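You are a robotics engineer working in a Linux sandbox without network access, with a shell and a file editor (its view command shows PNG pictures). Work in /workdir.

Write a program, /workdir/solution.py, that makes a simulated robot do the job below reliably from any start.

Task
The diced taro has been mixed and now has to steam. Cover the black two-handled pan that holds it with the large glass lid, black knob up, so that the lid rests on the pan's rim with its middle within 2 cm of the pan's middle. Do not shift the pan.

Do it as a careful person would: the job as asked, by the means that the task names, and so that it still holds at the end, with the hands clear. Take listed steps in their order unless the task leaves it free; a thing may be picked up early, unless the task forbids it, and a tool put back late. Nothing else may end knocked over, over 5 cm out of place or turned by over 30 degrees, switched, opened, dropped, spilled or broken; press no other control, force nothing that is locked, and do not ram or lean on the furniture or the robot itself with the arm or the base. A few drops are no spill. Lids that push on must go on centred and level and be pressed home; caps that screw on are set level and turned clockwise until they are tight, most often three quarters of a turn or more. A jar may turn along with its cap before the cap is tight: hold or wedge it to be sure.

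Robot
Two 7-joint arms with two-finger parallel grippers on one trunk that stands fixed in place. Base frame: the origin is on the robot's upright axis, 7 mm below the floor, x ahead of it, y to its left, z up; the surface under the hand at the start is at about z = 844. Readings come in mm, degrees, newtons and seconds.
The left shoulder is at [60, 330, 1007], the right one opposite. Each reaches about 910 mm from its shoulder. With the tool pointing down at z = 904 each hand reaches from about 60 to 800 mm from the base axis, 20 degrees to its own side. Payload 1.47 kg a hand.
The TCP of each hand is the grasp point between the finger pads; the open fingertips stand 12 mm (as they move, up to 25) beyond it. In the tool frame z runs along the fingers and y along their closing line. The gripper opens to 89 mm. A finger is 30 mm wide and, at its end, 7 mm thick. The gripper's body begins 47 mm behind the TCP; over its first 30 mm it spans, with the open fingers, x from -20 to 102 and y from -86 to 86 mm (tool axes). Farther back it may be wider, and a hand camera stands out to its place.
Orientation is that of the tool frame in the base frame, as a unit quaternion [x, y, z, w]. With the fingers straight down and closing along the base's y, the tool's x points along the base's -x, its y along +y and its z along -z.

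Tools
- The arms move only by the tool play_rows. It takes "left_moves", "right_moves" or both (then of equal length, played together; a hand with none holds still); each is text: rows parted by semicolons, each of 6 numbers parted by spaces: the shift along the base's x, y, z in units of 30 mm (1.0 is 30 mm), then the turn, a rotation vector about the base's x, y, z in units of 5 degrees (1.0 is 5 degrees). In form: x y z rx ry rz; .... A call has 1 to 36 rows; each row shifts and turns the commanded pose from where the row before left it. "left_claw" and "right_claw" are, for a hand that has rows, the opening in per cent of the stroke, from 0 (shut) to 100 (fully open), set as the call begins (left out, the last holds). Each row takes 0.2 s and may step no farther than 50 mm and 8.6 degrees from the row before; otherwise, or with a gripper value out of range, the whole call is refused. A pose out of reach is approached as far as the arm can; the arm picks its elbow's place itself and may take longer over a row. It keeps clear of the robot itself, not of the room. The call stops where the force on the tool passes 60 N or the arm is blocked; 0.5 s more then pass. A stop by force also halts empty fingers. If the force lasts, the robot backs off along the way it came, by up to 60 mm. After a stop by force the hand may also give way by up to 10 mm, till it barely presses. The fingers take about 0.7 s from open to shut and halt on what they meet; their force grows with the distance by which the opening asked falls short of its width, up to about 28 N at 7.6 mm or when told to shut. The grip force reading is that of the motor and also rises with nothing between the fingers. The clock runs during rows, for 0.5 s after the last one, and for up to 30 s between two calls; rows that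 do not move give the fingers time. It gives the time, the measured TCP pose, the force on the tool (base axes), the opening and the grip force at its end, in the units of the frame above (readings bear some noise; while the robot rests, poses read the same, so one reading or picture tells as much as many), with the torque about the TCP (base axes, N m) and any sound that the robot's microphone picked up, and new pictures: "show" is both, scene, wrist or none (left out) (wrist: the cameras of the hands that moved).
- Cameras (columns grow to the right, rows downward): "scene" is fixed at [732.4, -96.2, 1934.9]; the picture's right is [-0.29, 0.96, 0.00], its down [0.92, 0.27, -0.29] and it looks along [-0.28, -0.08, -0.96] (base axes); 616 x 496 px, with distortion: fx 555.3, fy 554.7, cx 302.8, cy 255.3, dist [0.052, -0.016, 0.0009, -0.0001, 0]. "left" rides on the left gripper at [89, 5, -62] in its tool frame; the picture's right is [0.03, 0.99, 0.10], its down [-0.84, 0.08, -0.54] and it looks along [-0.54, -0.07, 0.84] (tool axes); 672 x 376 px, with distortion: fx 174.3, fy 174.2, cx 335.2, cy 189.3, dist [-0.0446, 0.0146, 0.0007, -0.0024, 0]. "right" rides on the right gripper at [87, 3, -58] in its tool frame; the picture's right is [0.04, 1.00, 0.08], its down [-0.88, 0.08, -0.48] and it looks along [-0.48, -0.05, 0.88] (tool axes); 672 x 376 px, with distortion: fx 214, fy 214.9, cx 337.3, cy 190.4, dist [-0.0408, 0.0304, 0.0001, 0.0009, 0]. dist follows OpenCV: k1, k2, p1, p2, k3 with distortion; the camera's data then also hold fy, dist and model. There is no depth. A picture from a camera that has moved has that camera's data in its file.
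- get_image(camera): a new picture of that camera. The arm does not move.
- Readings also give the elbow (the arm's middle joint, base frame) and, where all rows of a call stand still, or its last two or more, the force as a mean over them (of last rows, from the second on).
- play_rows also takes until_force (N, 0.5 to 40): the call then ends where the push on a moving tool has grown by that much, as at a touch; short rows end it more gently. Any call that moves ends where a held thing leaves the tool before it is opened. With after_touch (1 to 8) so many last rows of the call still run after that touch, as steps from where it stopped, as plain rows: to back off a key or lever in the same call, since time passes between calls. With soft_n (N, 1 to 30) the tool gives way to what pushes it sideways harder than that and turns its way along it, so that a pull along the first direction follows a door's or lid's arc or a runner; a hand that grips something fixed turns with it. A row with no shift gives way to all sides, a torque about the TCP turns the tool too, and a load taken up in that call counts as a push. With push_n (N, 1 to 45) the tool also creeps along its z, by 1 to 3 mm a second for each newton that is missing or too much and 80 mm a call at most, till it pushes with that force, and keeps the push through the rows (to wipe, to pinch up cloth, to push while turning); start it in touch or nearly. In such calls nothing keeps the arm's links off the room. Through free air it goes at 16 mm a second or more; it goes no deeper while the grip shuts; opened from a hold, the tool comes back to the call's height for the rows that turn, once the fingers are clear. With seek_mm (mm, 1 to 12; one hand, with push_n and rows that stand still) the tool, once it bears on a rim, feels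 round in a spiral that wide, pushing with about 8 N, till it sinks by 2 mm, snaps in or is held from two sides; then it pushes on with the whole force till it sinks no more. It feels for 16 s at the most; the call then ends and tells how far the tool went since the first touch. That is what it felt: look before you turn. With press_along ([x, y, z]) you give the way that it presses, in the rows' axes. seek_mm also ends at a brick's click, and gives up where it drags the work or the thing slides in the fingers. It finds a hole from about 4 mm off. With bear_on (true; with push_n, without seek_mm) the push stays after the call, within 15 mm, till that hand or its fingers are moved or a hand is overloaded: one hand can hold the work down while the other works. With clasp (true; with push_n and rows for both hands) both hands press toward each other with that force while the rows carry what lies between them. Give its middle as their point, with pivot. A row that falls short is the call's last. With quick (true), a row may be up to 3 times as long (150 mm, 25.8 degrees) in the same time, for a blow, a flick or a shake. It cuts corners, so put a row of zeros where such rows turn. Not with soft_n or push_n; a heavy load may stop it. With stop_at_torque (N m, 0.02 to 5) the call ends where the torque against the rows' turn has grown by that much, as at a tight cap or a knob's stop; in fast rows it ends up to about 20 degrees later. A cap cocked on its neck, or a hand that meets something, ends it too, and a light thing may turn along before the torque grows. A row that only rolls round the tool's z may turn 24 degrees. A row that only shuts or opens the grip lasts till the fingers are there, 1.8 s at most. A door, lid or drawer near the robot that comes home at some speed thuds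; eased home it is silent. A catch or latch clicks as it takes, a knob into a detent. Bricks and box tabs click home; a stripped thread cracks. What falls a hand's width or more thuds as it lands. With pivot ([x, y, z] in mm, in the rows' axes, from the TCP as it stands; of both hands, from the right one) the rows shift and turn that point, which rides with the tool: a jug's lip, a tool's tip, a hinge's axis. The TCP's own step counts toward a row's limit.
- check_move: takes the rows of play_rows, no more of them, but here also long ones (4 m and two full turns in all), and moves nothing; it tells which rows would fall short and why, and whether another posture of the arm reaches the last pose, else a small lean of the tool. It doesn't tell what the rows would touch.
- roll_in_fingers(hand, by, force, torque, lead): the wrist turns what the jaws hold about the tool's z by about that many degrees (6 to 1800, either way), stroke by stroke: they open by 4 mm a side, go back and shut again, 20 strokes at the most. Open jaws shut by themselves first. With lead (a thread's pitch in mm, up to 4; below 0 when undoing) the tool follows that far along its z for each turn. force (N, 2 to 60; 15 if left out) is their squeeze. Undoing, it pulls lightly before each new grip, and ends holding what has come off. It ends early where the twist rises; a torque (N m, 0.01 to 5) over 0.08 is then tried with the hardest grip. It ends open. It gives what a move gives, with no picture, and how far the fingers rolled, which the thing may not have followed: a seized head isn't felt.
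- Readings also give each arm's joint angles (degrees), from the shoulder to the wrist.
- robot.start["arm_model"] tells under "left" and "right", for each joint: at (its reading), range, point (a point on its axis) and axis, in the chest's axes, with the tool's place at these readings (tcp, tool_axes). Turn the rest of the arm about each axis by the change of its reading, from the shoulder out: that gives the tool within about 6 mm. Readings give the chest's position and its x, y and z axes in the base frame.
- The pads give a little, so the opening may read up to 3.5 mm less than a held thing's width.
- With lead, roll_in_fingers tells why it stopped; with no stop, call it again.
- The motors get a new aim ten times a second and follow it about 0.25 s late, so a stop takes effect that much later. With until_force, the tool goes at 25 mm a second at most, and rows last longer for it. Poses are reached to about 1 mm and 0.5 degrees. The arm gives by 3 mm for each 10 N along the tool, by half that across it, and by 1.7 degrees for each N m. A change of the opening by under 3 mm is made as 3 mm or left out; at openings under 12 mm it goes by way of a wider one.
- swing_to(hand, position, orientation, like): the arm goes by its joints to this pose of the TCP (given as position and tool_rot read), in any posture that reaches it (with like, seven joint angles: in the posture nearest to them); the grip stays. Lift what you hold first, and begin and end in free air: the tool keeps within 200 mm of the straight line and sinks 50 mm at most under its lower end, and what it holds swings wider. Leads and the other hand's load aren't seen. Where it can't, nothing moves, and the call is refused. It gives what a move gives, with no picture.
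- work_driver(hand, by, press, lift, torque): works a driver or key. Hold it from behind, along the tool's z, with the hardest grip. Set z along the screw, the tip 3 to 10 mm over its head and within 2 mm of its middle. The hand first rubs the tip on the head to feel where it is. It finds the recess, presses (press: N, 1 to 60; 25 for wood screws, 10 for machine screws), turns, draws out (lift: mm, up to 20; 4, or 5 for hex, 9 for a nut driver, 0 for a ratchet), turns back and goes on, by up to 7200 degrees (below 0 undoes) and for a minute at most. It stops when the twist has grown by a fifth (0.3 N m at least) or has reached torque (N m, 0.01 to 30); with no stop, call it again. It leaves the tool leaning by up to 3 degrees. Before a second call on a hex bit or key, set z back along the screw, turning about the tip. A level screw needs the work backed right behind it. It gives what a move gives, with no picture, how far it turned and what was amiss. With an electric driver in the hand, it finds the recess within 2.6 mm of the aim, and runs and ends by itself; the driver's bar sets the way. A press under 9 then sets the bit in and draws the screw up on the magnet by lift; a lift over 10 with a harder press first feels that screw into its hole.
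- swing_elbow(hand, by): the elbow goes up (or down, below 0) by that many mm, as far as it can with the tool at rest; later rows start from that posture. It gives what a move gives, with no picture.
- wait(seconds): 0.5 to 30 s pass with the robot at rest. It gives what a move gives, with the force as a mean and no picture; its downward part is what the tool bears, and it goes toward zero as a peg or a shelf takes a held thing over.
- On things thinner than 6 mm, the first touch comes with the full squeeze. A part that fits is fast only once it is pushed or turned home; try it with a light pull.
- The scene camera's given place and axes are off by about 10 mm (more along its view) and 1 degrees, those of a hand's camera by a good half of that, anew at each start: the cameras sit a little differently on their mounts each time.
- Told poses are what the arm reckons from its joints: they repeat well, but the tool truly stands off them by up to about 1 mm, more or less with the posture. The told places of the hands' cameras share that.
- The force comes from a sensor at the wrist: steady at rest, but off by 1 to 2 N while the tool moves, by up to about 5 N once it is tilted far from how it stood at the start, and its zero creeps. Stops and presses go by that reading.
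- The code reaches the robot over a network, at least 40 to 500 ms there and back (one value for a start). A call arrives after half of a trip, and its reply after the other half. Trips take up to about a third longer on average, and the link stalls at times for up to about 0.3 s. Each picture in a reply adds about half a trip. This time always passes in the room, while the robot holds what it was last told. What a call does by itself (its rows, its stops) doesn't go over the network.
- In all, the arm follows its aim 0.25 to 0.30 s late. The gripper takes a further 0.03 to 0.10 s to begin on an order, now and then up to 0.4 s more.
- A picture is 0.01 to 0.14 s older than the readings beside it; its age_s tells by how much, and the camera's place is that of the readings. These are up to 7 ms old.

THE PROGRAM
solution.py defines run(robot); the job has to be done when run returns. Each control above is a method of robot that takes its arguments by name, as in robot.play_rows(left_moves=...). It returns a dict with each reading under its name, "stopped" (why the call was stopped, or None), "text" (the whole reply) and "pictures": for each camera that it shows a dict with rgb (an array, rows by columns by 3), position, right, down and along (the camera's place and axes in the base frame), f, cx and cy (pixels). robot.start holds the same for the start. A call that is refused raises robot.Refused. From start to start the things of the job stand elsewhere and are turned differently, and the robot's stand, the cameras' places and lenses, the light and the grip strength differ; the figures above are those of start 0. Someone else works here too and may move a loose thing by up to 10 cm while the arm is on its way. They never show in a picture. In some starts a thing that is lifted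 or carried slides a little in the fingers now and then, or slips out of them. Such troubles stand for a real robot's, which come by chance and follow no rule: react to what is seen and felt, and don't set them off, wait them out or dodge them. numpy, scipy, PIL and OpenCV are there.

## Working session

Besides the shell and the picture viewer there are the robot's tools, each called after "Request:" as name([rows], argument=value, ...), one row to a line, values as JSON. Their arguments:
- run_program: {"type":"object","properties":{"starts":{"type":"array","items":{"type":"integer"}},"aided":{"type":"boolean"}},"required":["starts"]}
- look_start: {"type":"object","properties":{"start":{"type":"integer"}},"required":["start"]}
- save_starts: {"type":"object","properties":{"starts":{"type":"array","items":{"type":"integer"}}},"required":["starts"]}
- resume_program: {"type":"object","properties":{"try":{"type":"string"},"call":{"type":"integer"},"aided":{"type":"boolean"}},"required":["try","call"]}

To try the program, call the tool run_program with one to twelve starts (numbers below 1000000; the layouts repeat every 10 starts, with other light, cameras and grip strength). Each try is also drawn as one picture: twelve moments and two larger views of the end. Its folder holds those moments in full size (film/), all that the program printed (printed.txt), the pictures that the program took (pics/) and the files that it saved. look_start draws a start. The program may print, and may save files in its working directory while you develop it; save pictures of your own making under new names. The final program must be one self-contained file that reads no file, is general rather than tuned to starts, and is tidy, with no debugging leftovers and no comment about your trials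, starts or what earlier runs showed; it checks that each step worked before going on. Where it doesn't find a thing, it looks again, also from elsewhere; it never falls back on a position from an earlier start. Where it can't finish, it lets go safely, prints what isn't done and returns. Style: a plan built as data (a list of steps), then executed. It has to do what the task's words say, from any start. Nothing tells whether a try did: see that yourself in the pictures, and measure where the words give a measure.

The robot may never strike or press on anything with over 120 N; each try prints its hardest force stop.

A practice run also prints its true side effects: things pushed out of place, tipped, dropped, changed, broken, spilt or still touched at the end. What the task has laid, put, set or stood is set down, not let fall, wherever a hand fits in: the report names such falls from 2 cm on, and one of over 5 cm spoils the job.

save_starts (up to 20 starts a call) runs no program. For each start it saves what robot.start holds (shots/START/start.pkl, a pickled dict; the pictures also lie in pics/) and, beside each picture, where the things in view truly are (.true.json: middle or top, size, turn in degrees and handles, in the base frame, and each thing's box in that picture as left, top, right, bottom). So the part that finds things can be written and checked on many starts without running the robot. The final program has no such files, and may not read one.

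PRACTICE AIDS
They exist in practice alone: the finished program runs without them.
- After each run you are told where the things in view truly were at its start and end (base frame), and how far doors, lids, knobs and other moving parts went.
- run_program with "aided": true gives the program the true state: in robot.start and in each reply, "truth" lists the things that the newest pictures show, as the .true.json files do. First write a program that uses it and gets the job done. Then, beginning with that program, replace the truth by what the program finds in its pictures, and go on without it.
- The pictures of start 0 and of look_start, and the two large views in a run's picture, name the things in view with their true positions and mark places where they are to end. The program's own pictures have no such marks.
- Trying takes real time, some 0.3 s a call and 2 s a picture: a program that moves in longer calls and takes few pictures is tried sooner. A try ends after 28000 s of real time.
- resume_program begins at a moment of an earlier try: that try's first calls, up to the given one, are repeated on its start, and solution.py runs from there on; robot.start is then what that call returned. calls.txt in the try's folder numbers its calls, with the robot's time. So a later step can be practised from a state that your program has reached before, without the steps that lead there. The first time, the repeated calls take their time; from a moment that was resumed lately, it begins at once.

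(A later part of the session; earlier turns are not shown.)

View /workdir/pics/a.png

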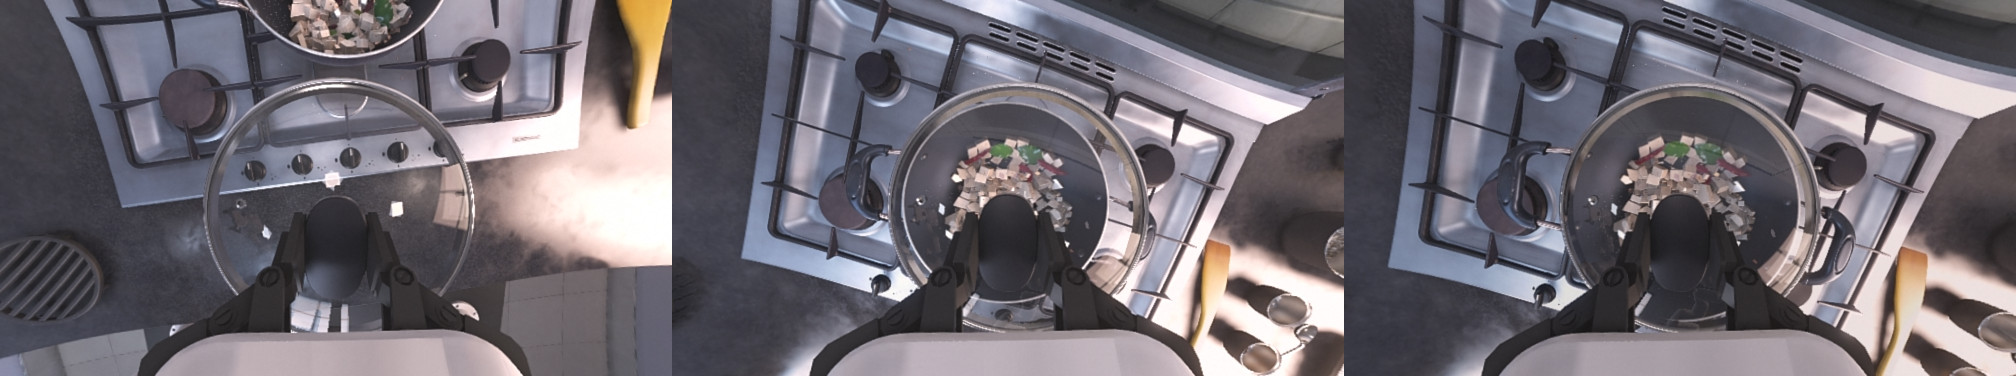

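```bash
cd /workdir && ls && cat main.py
```

```text
collect.py
main.py
maindbg.py
mos.py
o6.txt
pics
runs
shots
solution.py
start0
summ.py
t1.py
t2.py
t3.py
t4.py
t5.py
t6.py
t7.py
un.py
vis.py
wrap.py
z.py
"""Cover the black two-handled pan with the large glass lid.

Lengths are in mm, angles in degrees and forces in newtons, in the base frame.
Places within a plane are complex numbers, x + iy. The job itself is PLAN, at the end.
"""
from collections import Counter, namedtuple
from dataclasses import dataclass, field, replace

import cv2
import numpy as np
from scipy import fft, ndimage
from scipy.optimize import least_squares
from scipy.spatial.transform import Rotation, Slerp

UP = np.array([0.0, 0.0, 1.0])

# Rough figures that guide the search; places, heights and radii are then measured.
RADIUS = {"lid": 126.0, "pan": 120.0}
HEIGHT = {"lid": 840.0, "pan": 935.0}
WORK_MIDDLE, WORK_REACH = (550.0, 0.0), 560.0

# The lid's shape, in lid radii; heights count from its widest edge.
KNOB_LENGTH, KNOB_WIDTH, KNOB_RISE, UNDERSIDE = 0.515, 0.305, 0.44, 0.025

HOVER = 58.0          # the TCP over the knob for the last look before the grip
CLEARANCE = 52.0      # the carried lid over the pan's rim, enough to pass the handles
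TOUCH_FORCE = 3.0
LEAST_WEIGHT = 2.0    # a hand that bears less than this hasn't taken the lid up
MOST_SLIDE = 6.0      # a lid that has slid farther in the fingers is gripped anew
SEAT_TOLERANCE = 11.0
TRIES = 5             # for each step


class Setback(Exception):
    """A step didn't work; `resume_at` may name the step to go on from."""

    def __init__(self, reason, resume_at=None):
        super().__init__(reason)
        self.resume_at = resume_at


def require(condition, reason, resume_at=None):
    if not condition:
        raise Setback(reason, resume_at)


# ---------------------------------------------------------------- geometry

def turn_by(vector):
    return Rotation.from_rotvec(vector, degrees=True)


def level_direction(heading):
    return turn_by(heading * UP).apply([1.0, 0.0, 0.0])


def level_distance(a, b):
    return float(np.linalg.norm((a - b)[:2]))


def nearest_angle(angle, to, period):
    return to + (angle - to + period / 2) % period - period / 2


def leaning(heading, lean):
    """The tool pointing down and by `lean` toward `heading`, with its camera on that side."""
    return Rotation.from_euler("xyz", [180.0, -lean, heading], degrees=True)


def circle(count):
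    return np.exp(2j * np.pi * np.arange(count) / count)


def knob_outline(radius, heading):
    along, across = (np.sign(part) * np.abs(part) ** 0.8
                     for part in (circle(128).real, circle(128).imag))
    oval = radius / 2 * (KNOB_LENGTH * along + 1j * KNOB_WIDTH * across)
    return oval * np.exp(1j * np.radians(heading))


def grid(*ranges):
    return np.stack(np.meshgrid(*ranges), -1).reshape(-1, len(ranges))


@dataclass
class Ring:
    """A circle in space: the outer edge of the lid or the inner edge of the pan's rim."""
    kind: str
    centre: np.ndarray
    radius: float
    tip: np.ndarray = field(default_factory=lambda: np.zeros(2))   # turns about x and y

    @property
    def rotation(self):
        return turn_by([*self.tip, 0.0])

    @property
    def normal(self):
        return self.rotation.apply(UP)

    @property
    def tilt(self):
        return float(np.linalg.norm(self.tip))

    @property
    def knob(self):
        return self.centre + KNOB_RISE * self.radius * self.normal

    def points(self, places):
        axes = self.rotation.as_matrix()[:, :2]
        return self.centre + np.stack([np.real(places), np.imag(places)], -1) @ axes.T

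    def hits(self, origin, ways):
        """The places where rays meet the ring's plane."""
        axes = self.rotation.as_matrix()
        start, ways = (origin - self.centre) @ axes, ways @ axes
        return complex(*start[:2]) - (ways[..., 0] + 1j * ways[..., 1]) * start[2] / ways[..., 2]


# ---------------------------------------------------------------- seeing

class View:
    """A picture and its camera; `mount` corrects the camera's told place and axes."""

    def __init__(self, picture, mount=None):
        self.picture = picture
        self.mount = np.zeros(6) if mount is None else mount
        self.grey = np.log(np.asarray(picture["rgb"], np.float32) + 12.0).mean(axis=2)

    def pose(self, mount=None):
        mount = self.mount if mount is None else mount
        axes = np.array([self.picture[key] for key in ("right", "down", "along")], float)
        origin = np.asarray(self.picture["position"], float) + mount[:3] @ axes
        return origin, turn_by(mount[3:]).as_matrix() @ axes

    def pixel_size(self, point):
        return np.linalg.norm(point - self.pose()[0]) / self.picture["f"]

    def rays(self, points):
        origin, axes = self.pose()
        return (points - origin) @ axes.T

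    def sample(self, points):
        """Log brightness at a grid of points in space, and which of them the picture holds."""
        camera = self.picture
        rays = self.rays(points)
        x, y = np.moveaxis(rays[..., :2] / np.maximum(rays[..., 2:], 1.0), -1, 0)
        k1, k2, p1, p2, k3 = camera.get("dist", np.zeros(5))
        r2 = x * x + y * y
        gain = 1 + r2 * (k1 + r2 * (k2 + r2 * k3))
        unfolded = (1 + r2 * (3 * k1 + r2 * (5 * k2 + r2 * 7 * k3)) > 0.1) & (r2 < 7)
        u = camera["cx"] + camera["f"] * (x * gain + 2 * p1 * x * y + p2 * (r2 + 2 * x * x))
        v = camera["cy"] + camera.get("fy", camera["f"]) * (
            y * gain + p1 * (r2 + 2 * y * y) + 2 * p2 * x * y)
        height, width = self.grey.shape
        seen = unfolded & (u >= 1) & (u <= width - 2) & (v >= 1) & (v <= height - 2)
        values = cv2.remap(self.grey, np.clip(u, 0, width - 1).astype(np.float32),
                           np.clip(v, 0, height - 1).astype(np.float32), cv2.INTER_LINEAR)
        return values, seen

    def unwrap(self, ring, radii, count):
        """The picture round a ring, as radii by `count` directions."""
        return self.sample(ring.points(np.outer(radii, circle(count))))


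class EdgeMap:
    """A view's edges laid onto a plane, each as a number with twice the angle of its normal."""

    def __init__(self, view, plane, extent, finest, faint):
        self.origin, self.plane = view.pose()[0], plane
        self.cell = max(finest, 0.8 * view.pixel_size(plane.centre))
        self.size = fft.next_fast_len(int(2 * extent / self.cell) + 8)
        line = (np.arange(self.size) - self.size // 2) * self.cell
        self.places = np.add.outer(line, 1j * line)
        plan, seen = view.sample(plane.points(self.places))
        slope = (ndimage.gaussian_filter(plan, 0.9, order=(1, 0))
                 + 1j * ndimage.gaussian_filter(plan, 0.9, order=(0, 1)))
        edges = slope ** 2 / (np.abs(slope) ** 2 + faint ** 2) * ndimage.minimum_filter(seen, 5)
        self.edges = ndimage.gaussian_filter(edges, 0.6)
        self.spectrum = fft.fft2(self.edges)

    def cells(self, places):
        return tuple(np.clip(np.rint(part / self.cell) + self.size // 2, 0, self.size - 1)
                     .astype(int) for part in (places.real, places.imag))

    @staticmethod
    def weights(outline):
        tangents = np.roll(outline, -1) - np.roll(outline, 1)
        return -np.exp(-2j * np.angle(tangents)) / len(outline)

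    def matches(self, outlines, reach):
        """Where closed outlines fit best within `reach`: (votes, outline's index, middle)."""
        votes = []
        for outline in outlines:
            kernel = np.zeros_like(self.edges)
            np.add.at(kernel, self.cells(-outline), self.weights(outline))
            votes.append(fft.ifft2(self.spectrum * fft.fft2(fft.ifftshift(kernel))).real)
        best, which = np.max(votes, axis=0) * (np.abs(self.places) <= reach), np.argmax(votes, 0)
        peaks = zip(*np.nonzero((best == ndimage.maximum_filter(best, 9)) & (best > 0.2)))
        return [(float(best[peak]), which[peak], self.plane.points(self.places[peak]))
                for peak in sorted(peaks, key=lambda peak: -best[peak])[:10]]

    def support(self, outline, points, blur):
        """The votes for an outline that is posed in space, one pose in each row of `points`."""
        edges = ndimage.gaussian_filter(self.edges, blur / self.cell)
        places = self.plane.hits(self.origin, points - self.origin)
        return (edges[self.cells(places)] * self.weights(outline)).real.sum(axis=-1)


@dataclass
class Trace:
    """The rays to a ring's edge in one view, in the camera's axes."""
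    view: View
    rays: np.ndarray

    def misses(self, ring, mount=None):
        origin, axes = self.view.pose(mount)
        return RADIUS[ring.kind] * (np.abs(ring.hits(origin, self.rays @ axes)) / ring.radius - 1)


Fit = namedtuple("Fit", "ring error mount")
Knob = namedtuple("Knob", "middle heading")


def pan_likeness(view, ring):
    """From 0 to 1: pale, lumpy taro in the middle of a black wall."""
    middle, seen_middle = view.unwrap(ring, ring.radius * np.linspace(0.2, 0.55, 10), 40)
    wall, seen_wall = view.unwrap(ring, ring.radius * np.linspace(0.78, 0.9, 4), 60)
    if min(seen_middle.mean(), seen_wall.mean()) < 0.4:
        return 0.0
    contrast = np.percentile(middle[seen_middle], 70) - np.percentile(wall[seen_wall], 60)
    lumps = np.abs(ndimage.convolve1d(middle, [-0.5, 1.0, -0.5], axis=1, mode="wrap"))
    return float(np.clip(min(contrast / 0.45, np.median(lumps[seen_middle]) / 0.07), 0, 1))


def lid_likeness(view, ring):
    """From 0.6 to 1: a steel band that is brighter than what lies on both its sides."""
    grey, seen = view.unwrap(ring, ring.radius * np.linspace(0.85, 1.12, 28), 90)
    sides = np.maximum(np.median(grey[:6], axis=0), np.median(grey[-6:], axis=0))
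    rise = (grey[9:20].max(axis=0) - sides)[seen.all(axis=0)]
    return float(np.clip(0.6 + 2 * np.median(rise), 0.6, 1)) if len(rise) > 20 else 0.6


def rings_near(view, guess, reach, spread=0.25):
    """Circles like the guess, within `reach` of it and a share `spread` of its radius, rated."""
    edges = EdgeMap(view, guess, reach + guess.radius * (1 + spread), finest=2.0, faint=0.04)
    radii = np.arange(guess.radius * (1 - spread), guess.radius * (1 + spread), edges.cell)
    likeness = pan_likeness if guess.kind == "pan" else lid_likeness
    rated = []
    for votes, index, middle in edges.matches(np.outer(radii, circle(480)), reach):
        ring = replace(guess, centre=middle, radius=radii[index])
        rated.append((votes * likeness(view, ring), ring))
    return sorted(rated, key=lambda item: -item[0])


def edge_strength(view, ring, radii, count):
    """How much each unwrapped point is like the ring's edge: a broad and a sharp measure."""
    grey, seen = view.unwrap(ring, radii, 3 * count)
    step = radii[1] - radii[0]
    blur = max(0.5, 0.55 * view.pixel_size(ring.centre)) / step
    fall = -blur * ndimage.gaussian_filter(grey, (blur, 1.7), order=(1, 0),
                                           mode=("nearest", "wrap"))
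    fall = (fall * ndimage.minimum_filter(seen, 7))[:, ::3]
    if ring.kind == "pan":
        return np.tanh(-fall / 0.15), -fall
    # The lid's band shows as several parallel edges, and the outermost is wanted.
    strength = np.maximum(fall, -0.6 * fall)
    lines = np.tanh(np.abs(ndimage.uniform_filter1d(fall, 3, axis=1, mode="wrap")) / 0.04)
    band = np.roll(ndimage.uniform_filter1d(lines, 19, axis=0), 9, axis=0)
    beyond = np.roll(ndimage.uniform_filter1d(lines, 9, axis=0), -int(3 * blur) - 4, axis=0)
    return 0.5 * np.tanh(strength / 0.05) + 0.2 * np.tanh(fall / 0.05) + band - beyond, strength


def trace_edge(view, ring, slack=14.0):
    """Follow the edge of a ring that is known within `slack`; None if too little of it shows."""
    step, count = 0.5, 180
    ways, columns = circle(count), np.arange(count)
    for play in (slack, 2.0):
        offsets = np.arange(-3 * play - 12, 3 * play + 12, step)
        score, strength = edge_strength(view, ring, ring.radius + offsets, count)
        shifts = grid(*3 * [np.linspace(-play, play, max(9, int(2 * play) + 1))])
        curves = shifts @ [ways.real, ways.imag, np.ones(count)]
        curves = np.rint((curves - offsets[0]) / step).astype(int)
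        best = np.argmax(score[curves, columns].sum(axis=1))
        unwrapped, (dx, dy, grow) = ring, shifts[best]
        ring = replace(ring, centre=ring.points(dx + 1j * dy), radius=ring.radius + grow)
    peak = np.argmax(strength[curves[best] + np.arange(-4, 5)[:, None], columns], axis=0) - 4
    rows = curves[best] + peak
    inner, top, outer = (strength[rows + side, columns] for side in (-1, 0, 1))
    good = (np.abs(peak) < 4) & (top > 0.025)
    if good.mean() < 0.33:
        return None
    between = 0.5 * (outer - inner) / np.maximum(2 * top - inner - outer, 1e-6)
    radii = unwrapped.radius + offsets[rows] + step * between
    return Trace(view, view.rays(unwrapped.points((radii * ways)[good])))


def fit_ring(traces, guess, height=40.0, size=6.0, tip=0.01, calibrate=False):
    """The ring that fits the traces, its worst error and, with `calibrate`, the camera's mount.

    `height`, `size` and `tip` say how far the guess may be off.
    """
    doubt = np.array([200.0, 200.0, height, size, tip, tip]
                     + ([4.0, 4.0, 5.0, 0.6, 0.6, 0.6] if calibrate else []))

    def unpack(values):
        change = values * doubt
        ring = Ring(guess.kind, guess.centre + change[:3], guess.radius + change[3],
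                    guess.tip + change[4:6])
        return ring, change[6:] if calibrate else None

    def residuals(values):
        misses = np.concatenate([trace.misses(*unpack(values)) for trace in traces])
        return np.r_[0.25 * misses / (1 + misses ** 2) ** 0.25, values]

    ring, mount = unpack(least_squares(residuals, np.zeros(len(doubt)), x_scale="jac").x)
    error = max(np.percentile(np.abs(trace.misses(ring, mount)), 70) for trace in traces)
    return Fit(ring, float(error), mount)


def spot(views, kind):
    """The rough place of the pan or the lid, sought over the whole workplace; None if unseen."""
    guess = Ring(kind, np.array([*WORK_MIDDLE, HEIGHT[kind]]), RADIUS[kind])
    sightings = []
    for view in views:
        origin = view.pose()[0]
        for rating, ring in rings_near(view, guess, WORK_REACH):
            place = origin + (ring.centre - origin) * guess.radius / ring.radius
            if rating > 0.48 and (kind == "pan" or pan_likeness(view, ring) < 0.7):
                sightings.append((place, rating, np.linalg.norm(place - origin) ** -2))
                break
    if not sightings:
        return None
    groups = [[other for other in sightings if level_distance(other[0], place) < 80]
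              for place, _, _ in sightings]
    places, _, weights = zip(*max(groups, key=lambda group: sum(seen[1] for seen in group)))
    centre = np.average(places, axis=0, weights=weights)
    centre[2] = np.clip(centre[2], HEIGHT[kind] - 70.0, HEIGHT[kind] + 70.0)
< truncated lines 362-512 >
...rn View(picture, self.mount)

    def look_from(self, eye, rotation):
        self.move(eye - rotation.apply(self.camera), rotation, within=40.0, look=True, claw=100)
        return self.view()


# ---------------------------------------------------------------- the job

class Job:
    """What is known so far, and the actions that the plan is made of."""

    def __init__(self, robot):
        self.robot = robot
        self.hand, self.helper = Hand(robot, "right"), Hand(robot, "left")
        self.travel_height = max(self.hand.position[2], self.helper.position[2])
        self.start_views = [View(picture) for picture in robot.start["pictures"].values()]
        self.pan = self.lid = None
        self.heading = None       # of the knob's long axis
        self.lean = None          # of the tool against the lid's axis
        self.hold = None          # the held lid's centre and axis in the tool frame
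        self.picked_at = None     # the tool's pose at the grip
        self.first_drop = 0.0     # the knob under the TCP at the grip
        self.empty_load = 0.0
        self.covered = False

    # Looking

    def overviews(self):
        """Sets of views of the workplace: those of the start once, then new ones."""
        views, self.start_views = self.start_views, []
        if views:
            yield views
        for hand in (self.hand, self.helper):
            self.park(hand)
        views = [View(self.robot.get_image(camera="scene")["pictures"]["scene"])]
        for x, y in ((480.0, -100.0), (400.0, -330.0), (620.0, -300.0)):
            for hand in (self.hand, self.helper):
                eye = np.array([x, y * hand.inward, self.travel_height + 90.0])
                views.append(hand.look_from(eye, leaning(10.0 * hand.inward, 30.0)))
                self.park(hand)
            yield [views[0], *views[-2:]]

    def park(self, hand):
        hand.move(np.array([330.0, -560.0 * hand.inward, self.travel_height]),
                  leaning(60.0 * hand.inward, 10.0), within=40.0)

    def look_at(self, ring, back, aside, above, turn):
        """Look down on a ring from a place given along and across the arm's bearing to it.

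        All close views share one lean, so the camera's error along its view shifts
        every measured height alike.
        """
        bearing = self.hand.bearing(ring.centre)
        heading = bearing + turn * self.hand.inward
        eye = (ring.centre + turn_by(bearing * UP).apply([-back, aside * self.hand.inward, above])
               - above * np.tan(np.radians(self.lean - 25.0)) * level_direction(heading))
        return self.hand.look_from(eye, leaning(heading, self.lean))

    def spot_things(self):
        pan = lid = None
        for views in self.overviews():
            pan, lid = pan or spot(views, "pan"), lid or spot(views, "lid")
            if pan and lid:
                break
        require(pan, "the pan isn't in sight")
        # A lid that shows nowhere else is looked for on the pan, where it is hard to tell apart.
        self.pan, self.lid = pan, lid or Ring("lid", pan.centre, RADIUS["lid"])

    def make_room(self):
        self.hand, self.helper = sorted(
            (self.hand, self.helper),
            key=lambda hand: level_distance(hand.shoulder, self.pan.centre))
        self.park(self.helper)

    def measure_pan(self):
        """Measure the rim from three sides, which also calibrates the hand's camera."""
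        far = level_distance(self.hand.shoulder, self.pan.centre)
        self.lean = float(np.interp(far, [715.0, 805.0], [25.0, 45.0]))
        traces = []
        for place in ((155, 70, 290, 65), (155, -70, 290, -65), (10, 0, 220, 0)):
            trace = find_pan(self.look_at(self.pan, *place), self.pan)
            require(trace, "the pan isn't where it was seen")
            traces.append(trace)
            fit = fit_ring(traces, self.pan, calibrate=True)
            require(fit.error < 1.8 and abs(fit.ring.radius / RADIUS["pan"] - 1) < 0.2,
                    "the views of the pan don't agree")
            self.pan = fit.ring
        self.hand.mount = fit.mount

    def survey_lid(self, places):
        """Measure the lid and its knob from two places; tell whether both views agree."""
        traces = []
        for place in places:
            trace, knob = find_lid(self.look_at(self.lid, *place), self.lid)
            if not trace:
                return False
            traces.append(trace)
            self.lid, self.heading = fit_ring([trace], self.lid, size=1.0).ring, knob.heading
        fit = fit_ring(traces, self.lid, tip=8.0)
        for slack in (8.0, 4.0):
            traces = [trace_edge(trace.view, fit.ring, slack) or trace for trace in traces]
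            fit = fit_ring(traces, fit.ring, tip=8.0)
        if fit.ring.tilt < 2.5:
            fit = fit_ring(traces, replace(fit.ring, tip=np.zeros(2)))
        if fit.error > 1.8 or not 0.98 < fit.ring.radius / self.pan.radius < 1.16:
            return False
        self.lid = fit.ring
        return True

    def measure_lid(self):
        pairs = (((40, -120, 310, 0), (0, 0, 240, 0)),
                 ((90, 90, 310, 20), (20, -30, 230, -20)),
                 ((130, 0, 330, -70), (10, 20, 240, 10)))
        require(any(self.survey_lid(pair) for pair in pairs), "the lid isn't where it was expected")
        self.covered = self.is_seated(self.lid) and self.lid.tilt < 4.0

    def gap_to_rim(self, lid):
        return lid.centre[2] - UNDERSIDE * lid.radius - self.pan.centre[2]

    def is_seated(self, lid):
        return (level_distance(lid.centre, self.pan.centre) < SEAT_TOLERANCE
                and abs(self.gap_to_rim(lid)) < 8.0)

    # Taking the lid

    def hover_pose(self):
        """Over the knob, set to close across its narrow way."""
        rotation = self.lid.rotation * leaning(self.heading, self.lean)
        return self.lid.knob + HOVER * self.lid.normal - level_direction(self.heading), rotation

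    def aim_at_knob(self):
        hand = self.hand
        self.heading = nearest_angle(
            self.heading, hand.bearing(self.lid.centre) + 10.0 * hand.inward, 180.0)
        hand.move(*self.hover_pose(), look=True)
        trace, knob = find_lid(hand.view(), self.lid)
        require(trace, "the lid is no longer under the hand")
        before, self.lid = self.lid, fit_ring([trace], self.lid, size=0.01).ring
        heading = nearest_angle(knob.heading, self.heading, 180.0)
        require(np.linalg.norm(self.lid.centre - before.centre) < 9.0
                and abs(heading - self.heading) < 15.0, "the lid has moved")
        self.heading = (self.heading + heading) / 2
        hand.move(*self.hover_pose(), claw=72)
        self.empty_load = hand.load

    def straddle_knob(self):
        """Go down till the fingertips touch the glass, then leave them room to close."""
        hand, normal = self.hand, self.lid.normal
        require(hand.feel(-normal, 6 * [5.0] + 28 * [2.5]), "the fingers didn't meet the lid")
        touched = hand.position
        require((touched - self.lid.knob) @ normal < 18.0 and hand.feel(-normal, 6 * [1.0]),
                "the fingers stopped short of the glass")
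        hand.move(touched + 6.0 * normal, look=True)
        trace = trace_edge(hand.view(), self.lid)
        require(trace and level_distance(fit_ring([trace], self.lid, size=0.01).ring.centre,
                                         self.lid.centre) < 6.0, "the lid has moved")

    def grip_knob(self):
        hand = self.hand
        hand.set_claw(0, look=True)
        require(self.knob_in_fingers(), "the fingers didn't close on the knob")
        self.picked_at = hand.position, hand.rotation
        closing = hand.rotation.apply([0.0, 1.0, 0.0])
        centring = closing * (closing @ (hand.position - self.lid.knob))
        self.note_hold(replace(self.lid, centre=self.lid.centre + centring))
        self.check_hold()
        self.first_drop = self.knob_drop()

    def knob_in_fingers(self):
        return 0.75 < self.hand.opening / (KNOB_WIDTH * self.lid.radius) < 1.25

    def note_hold(self, lid):
        self.lid = lid
        self.hold = self.hand.rotation.inv().apply([lid.centre - self.hand.position, lid.normal])

    def carried_lid(self):
        """Where the lid is if it has kept its place in the hand."""
        offset, normal = self.hand.rotation.apply(self.hold)
        return replace(self.lid, centre=self.hand.position + offset,
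                       tip=np.degrees(np.arcsin(np.cross(UP, normal)[:2])))

    def check_hold(self):
        require(self.knob_in_fingers(), "the lid has left the fingers")
        self.note_hold(follow_held_lid(self.hand.view(), self.carried_lid(),
                                       self.hand.heading_of(self.hand.rotation)))

    def knob_drop(self):
        lid = self.carried_lid()
        return (self.hand.position - lid.knob) @ lid.normal

    def raise_lid(self, rise, rotation, pace):
        self.hand.move(self.hand.position + rise * UP, rotation, pace, look=True)
        self.check_hold()
        require(self.knob_drop() - self.first_drop < MOST_SLIDE, "the lid has slid in the fingers")
        require(self.hand.load - self.empty_load > LEAST_WEIGHT, "the lid's weight isn't felt")

    def take_weight(self):
        self.raise_lid(16.0, self.hand.rotation, pace=5.0)

    def lift_lid(self):
        self.raise_lid(max(CLEARANCE - self.gap_to_rim(self.lid), 2.5 * self.lid.tilt),
                       leaning(self.heading, self.lean), pace=20.0)

    # Covering the pan

    def bring_over_pan(self, **options):
        """Hold the lid level, with its middle over the pan's."""
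        rotation = leaning(self.hand.bearing(self.pan.centre), self.lean)
        levelling = np.degrees(np.cross(rotation.apply(self.hold[1]), UP))
        if np.linalg.norm(levelling) > 3.0:
            rotation = turn_by(levelling) * rotation
        centre = self.pan.centre + (CLEARANCE + UNDERSIDE * self.lid.radius) * UP
        self.hand.move(centre - rotation.apply(self.hold[0]), rotation, **options)

    def carry_to_pan(self):
        """Carry the lid over the pan and line it up by the rim, as seen through the glass."""
        for _ in range(4):
            self.bring_over_pan(look=True)
            self.check_hold()
            trace = find_pan(self.hand.view(), self.pan, spread=0.05)
            require(trace, "the pan isn't under the lid", "find the pan and the lid")
            self.pan = fit_ring([trace], self.pan, height=0.2, size=0.01).ring
            if level_distance(self.lid.centre, self.pan.centre) < 4.0 and self.lid.tilt < 4.0:
                return
        raise Setback("the lid won't line up with the pan")

    def lower_lid(self):
        gap = self.gap_to_rim(self.lid)
        way = np.r_[(self.pan.centre - self.lid.centre)[:2] / max(gap, 10.0), -1.0]
        touched = self.hand.feel(way, 10 * [max(gap - 9.0, 1.0) / 10] + 20 * [1.2], look=True)
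        self.check_hold()
        if not (touched and self.is_seated(self.lid)):
            raise Setback("the lid didn't come to rest on the rim", "find the pan and the lid")

    def let_go(self):
        self.hand.set_claw(80)
        require(self.hand.opening > 60.0, "the fingers didn't open")
        self.hold = None
        self.hand.move(self.hand.position + 70.0 * UP, pace=15.0, within=30.0)

    def inspect(self):
        self.measure_lid()
        require(self.covered, "the lid doesn't lie centred on the rim", "measure the lid")

    def withdraw(self):
        self.park(self.hand)

    # After a setback

    def put_lid_back(self):
        """Set the held lid down where it was taken from."""
        hand, (place, rotation) = self.hand, self.picked_at
        if level_distance(hand.position, place) > 10.0:
            rise = max(CLEARANCE - self.gap_to_rim(self.carried_lid()), 0.0)
            hand.move(hand.position + rise * UP, within=15.0)
        hand.move(np.r_[place[:2], hand.position[2]], rotation)
        height = hand.position[2] - place[2] - (self.knob_drop() - self.first_drop)
        if height > 30.0:
            hand.move(hand.position - (height - 25.0) * UP, pace=20.0)
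        hand.feel(-UP, 16 * [(min(max(height, 0.0), 30.0) + 6.0) / 16])

    def free_hand(self):
        """Leave the hand empty, open and clear of the things."""
        hand = self.hand
        if self.hold is not None:
            try:
                if self.knob_in_fingers():
                    self.put_lid_back()
            except Setback:
                if self.knob_in_fingers():
                    hand.feel(-UP, 36 * [5.0])
            x, y, z = self.carried_lid().centre
            self.lid = Ring("lid", np.array([x, y, min(z, self.pan.centre[2] - 40.0)]),
                            self.lid.radius)
            self.hold = None
        if hand.opening < 80.0:
            hand.set_claw(80)
            hand.move(hand.position + 70.0 * UP, pace=15.0, within=60.0)


Step = namedtuple("Step", "name action resume_at")

PLAN = [
    Step("find the pan and the lid", Job.spot_things, "find the pan and the lid"),
    Step("move the idle arm aside", Job.make_room, "move the idle arm aside"),
    Step("measure the pan", Job.measure_pan, "find the pan and the lid"),
    Step("measure the lid", Job.measure_lid, "find the pan and the lid"),
    Step("aim at the knob", Job.aim_at_knob, "measure the lid"),
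    Step("straddle the knob", Job.straddle_knob, "measure the lid"),
    Step("grip the knob", Job.grip_knob, "measure the lid"),
    Step("take the lid's weight", Job.take_weight, "measure the lid"),
    Step("lift the lid", Job.lift_lid, "measure the lid"),
    Step("carry the lid over the pan", Job.carry_to_pan, "measure the lid"),
    Step("lower the lid onto the rim", Job.lower_lid, "measure the lid"),
    Step("let go", Job.let_go, "measure the lid"),
    Step("check the lid's seat", Job.inspect, "find the pan and the lid"),
    Step("take the hand away", Job.withdraw, "take the hand away"),
]


def run(robot):
    job, names, setbacks, index = Job(robot), [step.name for step in PLAN], Counter(), 0
    while index < len(PLAN):
        step = PLAN[index]
        try:
            step.action(job)
            index = max(index + 1, len(PLAN) - 1 if job.covered else 0)
        except (Setback, robot.Refused) as trouble:
            print(f"Setback in '{step.name}': {trouble}.")
            setbacks[step.name] += 1
            try:
                job.free_hand()
            except (Setback, robot.Refused) as more:
                print(f"Setback in freeing the hand: {more}.")
            if setbacks[step.name] >= TRIES:
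                print("Not done: " + ", ".join(names[index:]) + ".")
                return
            index = names.index(getattr(trouble, "resume_at", None) or step.resume_at)
    offset = level_distance(job.lid.centre, job.pan.centre)
    print(f"Done: the lid rests on the rim, {offset:.0f} mm from the pan's middle.")
```

```bash
cd /workdir && cat wrap.py && ls runs && cat t5.py && cat t7.py
```

```text
_run = run
def run(robot):
    import pickle
    log = []
    fm = lambda r: r and ' '.join('%.1f' % v for v in [*r.centre, r.radius, r.tilt])
    class R:
        start = robot.start; Refused = robot.Refused
        def __getattr__(s, n):
            def f(**k):
                r = getattr(robot, n)(**k); log.append((n, k, r)); return r
            return f
    def wrapped(step):
        def act(job):
            try: step.action(job)
            finally:
                T = {}
                for n, k, r in log:
                    if n == 'STEP': continue
                    tr = r.get('truth') or []
                    for t in (tr['things'] if isinstance(tr, dict) else tr): T[t['name']] = t
                L = T.get('glass pan lid'); h = job.hand
                print('%-10s t%.0f lid[%s] h%s pan[%s] tcp%s op%.0f F%.1f' % (step.name[:10], h.reply['time'], fm(job.lid), job.heading and round(job.heading), fm(job.pan), h.position.round().astype(int).tolist(), h.opening, h.load), L and (L['centre'], L['yaw'], L['tilt']) or '')
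                log.append(('STEP', step.name, dict(mount=h.mount, lid=job.lid and vars(job.lid), pan=job.pan and vars(job.pan))))
        return step._replace(action=act)
    PLAN[:] = [wrapped(s) for s in PLAN]
    try: _run(R())
    finally: pickle.dump([('start', {}, robot.start)] + log, open('log.pkl', 'wb'))
002_start0
002_start6
003_start0
003_start1
003_start12
003_start16
003_start18
003_start2
003_start3
003_start4
003_start5
003_start7
003_start8
003_start9
004_start1
004_start16
004_start3
004_start9
import glob,pickle,sys,time,numpy as np
import main
from main import *
np.set_printoptions(precision=1,suppress=True,linewidth=200)
exec('def tru'+open('t2.py').read().split('def tru')[1].split('ks=[]')[0])
om=EdgeMap.matches;KV=[]
def mm(self,o,reach):
    r=om(self,o,reach)
    if reach==26: KV.append(round(r[0][0],2) if r else 0)
    return r
EdgeMap.matches=mm
F=lambda a:'['+' '.join('%.1f'%v for v in a)+']'
for f in sorted(glob.glob('runs/003*/log.pkl')):
    log=pickle.load(open(f,'rb'));D=dict(log[::-1]);E=dict(log);KV.clear()
    m=np.zeros(6);V=lambda r:View(r['pictures']['right'],m)
    g=tru(D['p1'],'pan');g0=Ring('pan',g.centre+[20,20,15],120)
    tr=[find_pan(V(D[t]),g0) for t in['p1','p2','p3']]
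    pan,e,m[:]=fit_ring(tr,g0,calibrate=True)
    neg=find_lid(V(D['p3']),replace(pan,kind='lid',radius=126))[1];neg=(neg,max(KV));KV.clear()
    def survey(rs):
        g=tru(rs[0],'lid');g0=Ring('lid',g.centre+[20,20,15],126)
        tr=[find_lid(V(r),g0)[0] for r in rs]
        if not all(tr): print('MISS',[bool(t) for t in tr],end=' ');return
        fit=fit_ring(tr,g0,tip=8);e0=fit.error
        for sl in 8,4: tr=[trace_edge(t.view,fit.ring,sl) for t in tr];fit=fit_ring(tr,fit.ring,tip=8)
        f2=fit_ring(tr,replace(fit.ring,tip=np.zeros(2)))
        print('lid',F(d(f2.ring,g)),F([e0,f2.error,fit.ring.tilt]),end=' ');return f2.ring,f2.ring.centre-g.centre
    print(f[9:-8],'pan',F(d(pan,g)),neg,end=' ')
    lid,b=survey([D['l1'],D['l2']])
    if 'start9' not in f: survey([E['e2'],E['e1']])
    g=tru(E['l3'],'lid');T,k=find_lid(V(E['l3']),lid);o=[F(d(fit_ring([T],lid,size=.01).ring,g)[:3]-b),(k.heading-E['l3']['T']['glass pan lid']['yaw']+90)%180-90];print(KV)
    for t in['grip','lift','lift2','over','down']:
        g=tru(E[t],'lid');R=Rotation.from_quat(E[t]['right_tool_rot']);y=R.apply([0,1,0]);h=np.degrees(np.arctan2(y[0],-y[1]))
        t0=time.time();l=follow_held_lid(V(E[t]),replace(lid,centre=g.centre+b+[0,0,8]+3*level_direction(h)),h);o.append(t+F(np.r_[d(l,g)[:3]-b,l.tilt]))
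    print('   ',*o,'%.1fs'%(time.time()-t0))
import glob,pickle
from maindbg import *
exec('def tru'+open('t2.py').read().split('def tru')[1].split('ks=[]')[0])
N=[];P=[]
for f in sorted(glob.glob('runs/003*/log.pkl')):
    E=dict(pickle.load(open(f,'rb')))
    for t in ['p1','p3']:
        LL.clear();find_knob(View(E[t]['pictures']['right']),replace(tru(E[t],'pan'),kind='lid'));N+=LL
    for t in ['l1','l2','l3','e1'][:3 if 'start9' in f else 4]:
        LL.clear();find_lid(View(E[t]['pictures']['right']),tru(E[t],'lid'));P+=LL[:1]
print(np.percentile(N,[0,10,50,100],axis=0).T,np.percentile(P,[0,10,50,90,100],axis=0).T)
```

```bash
cd /workdir && sed -n 358,520p main.py
```

```text
        if votes > 0.3 and seen.mean() > 0.7 and np.median(np.abs(fine - broad)) < 0.022:
            return Knob(middle, float(shapes[index, 1]))
    return None


def find_lid(view, guess):
    """The trace of a ring near the guess that has a knob, and that knob; else two Nones."""
    for _, ring in rings_near(view, guess, 160.0)[:4]:
        trace = trace_edge(view, replace(ring, radius=ring.radius + 5.0))
        knob = trace and find_knob(view, fit_ring([trace], guess, size=1.0).ring)
        if knob:
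            return trace, knob
    return None, None


def follow_held_lid(view, lid, heading):
    """Where the lid hangs now, given where it would be had it not slid or swung in the fingers."""
    ahead, aside = level_direction(heading), level_direction(heading + 90.0)
    oval, hoop = knob_outline(lid.radius, heading), lid.radius * circle(90)
    knob_edges = EdgeMap(view, replace(lid, centre=lid.knob), 75.0, finest=0.6, faint=0.015)
    band_edges = EdgeMap(view, lid, 1.5 * lid.radius, finest=0.7, faint=0.02)

    def rate(changes):
        knobs = lid.knob + changes[:, :3] @ [ahead, aside, UP]
        swings = turn_by(np.outer(changes[:, 3], aside)).as_matrix().transpose(0, 2, 1)

        def support(edges, outline, blur):
            posed = knobs[:, None] + (edges.plane.points(outline) - lid.knob) @ swings
            return edges.support(outline, posed, blur)

        return (support(knob_edges, oval, 0.5) + 2 * support(band_edges, 0.97 * hoop, 2.0)
                - 1.2 * support(band_edges, 1.04 * hoop, 2.0)
                - np.abs(changes) @ [0.003, 0.003, 0.001, 0.004])

    coarse = grid(np.arange(-12, 12.1, 1.5), [-1.5, 0, 1.5], np.arange(-27, 7, 1.5),
                  np.arange(-14, 15, 2))
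    fine = coarse[np.argmax(rate(coarse))] + grid(*4 * [np.arange(-1.5, 1.6, 0.5)])
    change = fine[np.argmax(rate(fine))]
    swung = replace(lid, tip=lid.tip + change[3] * aside[:2])
    return replace(swung, centre=lid.centre + lid.knob - swung.knob
                   + change[:3] @ [ahead, aside, UP])


# ---------------------------------------------------------------- moving

class Hand:
    """One arm with its gripper and camera."""

    def __init__(self, robot, side):
        self.robot, self.side, self.reply = robot, side, robot.start
        self.inward = 1.0 if side == "right" else -1.0
        self.shoulder = np.add(robot.start["chest position"],
                               robot.start["arm_model"][side]["point"][0])
        self.camera = self.rotation.inv().apply(
            robot.start["pictures"][side]["position"] - self.position)
        self.mount = np.zeros(6)

    @property
    def position(self):
        return np.array(self.reply[f"{self.side}_position"], float)

    @property
    def rotation(self):
        return Rotation.from_quat(self.reply[f"{self.side}_tool_rot"])

    @property
    def opening(self):
        return self.reply[f"{self.side}_opening"]

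    @property
    def load(self):
        return -self.reply[f"{self.side}_force"][2]

    def bearing(self, point):
        x, y, _ = point - self.shoulder
        return float(np.degrees(np.arctan2(y, x)))

    def heading_of(self, rotation):
        """A tool's heading, counted so that no turn passes the end of the last joint's range."""
        x, y, _ = rotation.apply([0.0, 1.0, 0.0])
        return nearest_angle(np.degrees(np.arctan2(x, -y)), 40.0 * self.inward, 360.0)

    def rows_to(self, position, rotation, shares):
        """Rows that pass these shares of the straight way to a pose."""
        headings = [self.heading_of(end) for end in (self.rotation, rotation)]
        leans = Slerp([0, 1], turn_by(-np.outer(headings, UP))
                      * Rotation.concatenate([self.rotation, rotation]))
        shares = np.clip(np.r_[0.0, shares], 0, 1)
        poses = turn_by(np.outer(np.interp(shares, [0, 1], headings), UP)) * leans(shares)
        turns = (poses[1:] * poses[:-1].inv()).as_rotvec(degrees=True)
        rows = np.c_[np.outer(np.diff(shares), position - self.position) / 30.0, turns / 5.0]
        return "; ".join(" ".join(f"{value:.4f}" for value in row) for row in rows)

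    def play(self, rows, claw=None, look=False, **options):
        options[f"{self.side}_moves"] = rows
        if claw is not None:
            options[f"{self.side}_claw"] = claw
        self.reply = self.robot.play_rows(show="wrist" if look else "none", **options)
        return self.reply["stopped"]

    def way_to(self, position, rotation):
        return (np.linalg.norm(position - self.position),
                np.degrees((rotation * self.rotation.inv()).magnitude()))

    def move(self, position, rotation=None, pace=28.0, within=4.0, **options):
        """Ease to a pose at `pace` mm a row on average, come to rest and check the arrival."""
        rotation = self.rotation if rotation is None else rotation
        for _ in range(2):
            distance, angle = self.way_to(position, rotation)
            angle = max(angle, abs(self.heading_of(rotation) - self.heading_of(self.rotation)))
            count = int(np.clip(np.ceil(max(distance / pace, angle / 5.0)), 1, 34))
            steps = np.minimum(np.minimum(np.arange(count), np.arange(count)[::-1]) + 1.5, 3.5)
            shares = np.r_[np.cumsum(steps) / steps.sum(), 1.0, 1.0]
            stopped = self.play(self.rows_to(position, rotation, shares), **options)
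            require(not stopped, f"the arm {stopped}")
            if max(self.way_to(position, rotation)) < within:
                return
        raise Setback("the arm can't reach the pose")

    def feel(self, way, steps, **options):
        """Go along `way` in these steps till something is touched; tell whether it was."""
        rows = self.rows_to(self.position + way * np.sum(steps), self.rotation,
                            np.cumsum(steps) / np.sum(steps))
        return bool(self.play(rows, until_force=TOUCH_FORCE, **options))

    def set_claw(self, claw, look=False):
        self.play("0 0 0 0 0 0; 0 0 0 0 0 0; 0 0 0 0 0 0; 0 0 0 0 0 0", claw, look)

    def view(self):
        picture = (self.reply.get("pictures") or {}).get(self.side)
        picture = picture or self.robot.get_image(camera=self.side)["pictures"][self.side]
        return View(picture, self.mount)

    def look_from(self, eye, rotation):
        self.move(eye - rotation.apply(self.camera), rotation, within=40.0, look=True, claw=100)
        return self.view()


# ---------------------------------------------------------------- the job

class Job:
    """What is known so far, and the actions that the plan is made of."""

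    def __init__(self, robot):
        self.robot = robot
        self.hand, self.helper = Hand(robot, "right"), Hand(robot, "left")
        self.travel_height = max(self.hand.position[2], self.helper.position[2])
        self.start_views = [View(picture) for picture in robot.start["pictures"].values()]
        self.pan = self.lid = None
        self.heading = None       # of the knob's long axis
        self.lean = None          # of the tool against the lid's axis
        self.hold = None          # the held lid's centre and axis in the tool frame
        self.picked_at = None     # the tool's pose at the grip
        self.first_drop = 0.0     # the knob under the TCP at the grip
        self.empty_load = 0.0
        self.covered = False

    # Looking

    def overviews(self):
        """Sets of views of the workplace: those of the start once, then new ones."""
        views, self.start_views = self.start_views, []
        if views:
```

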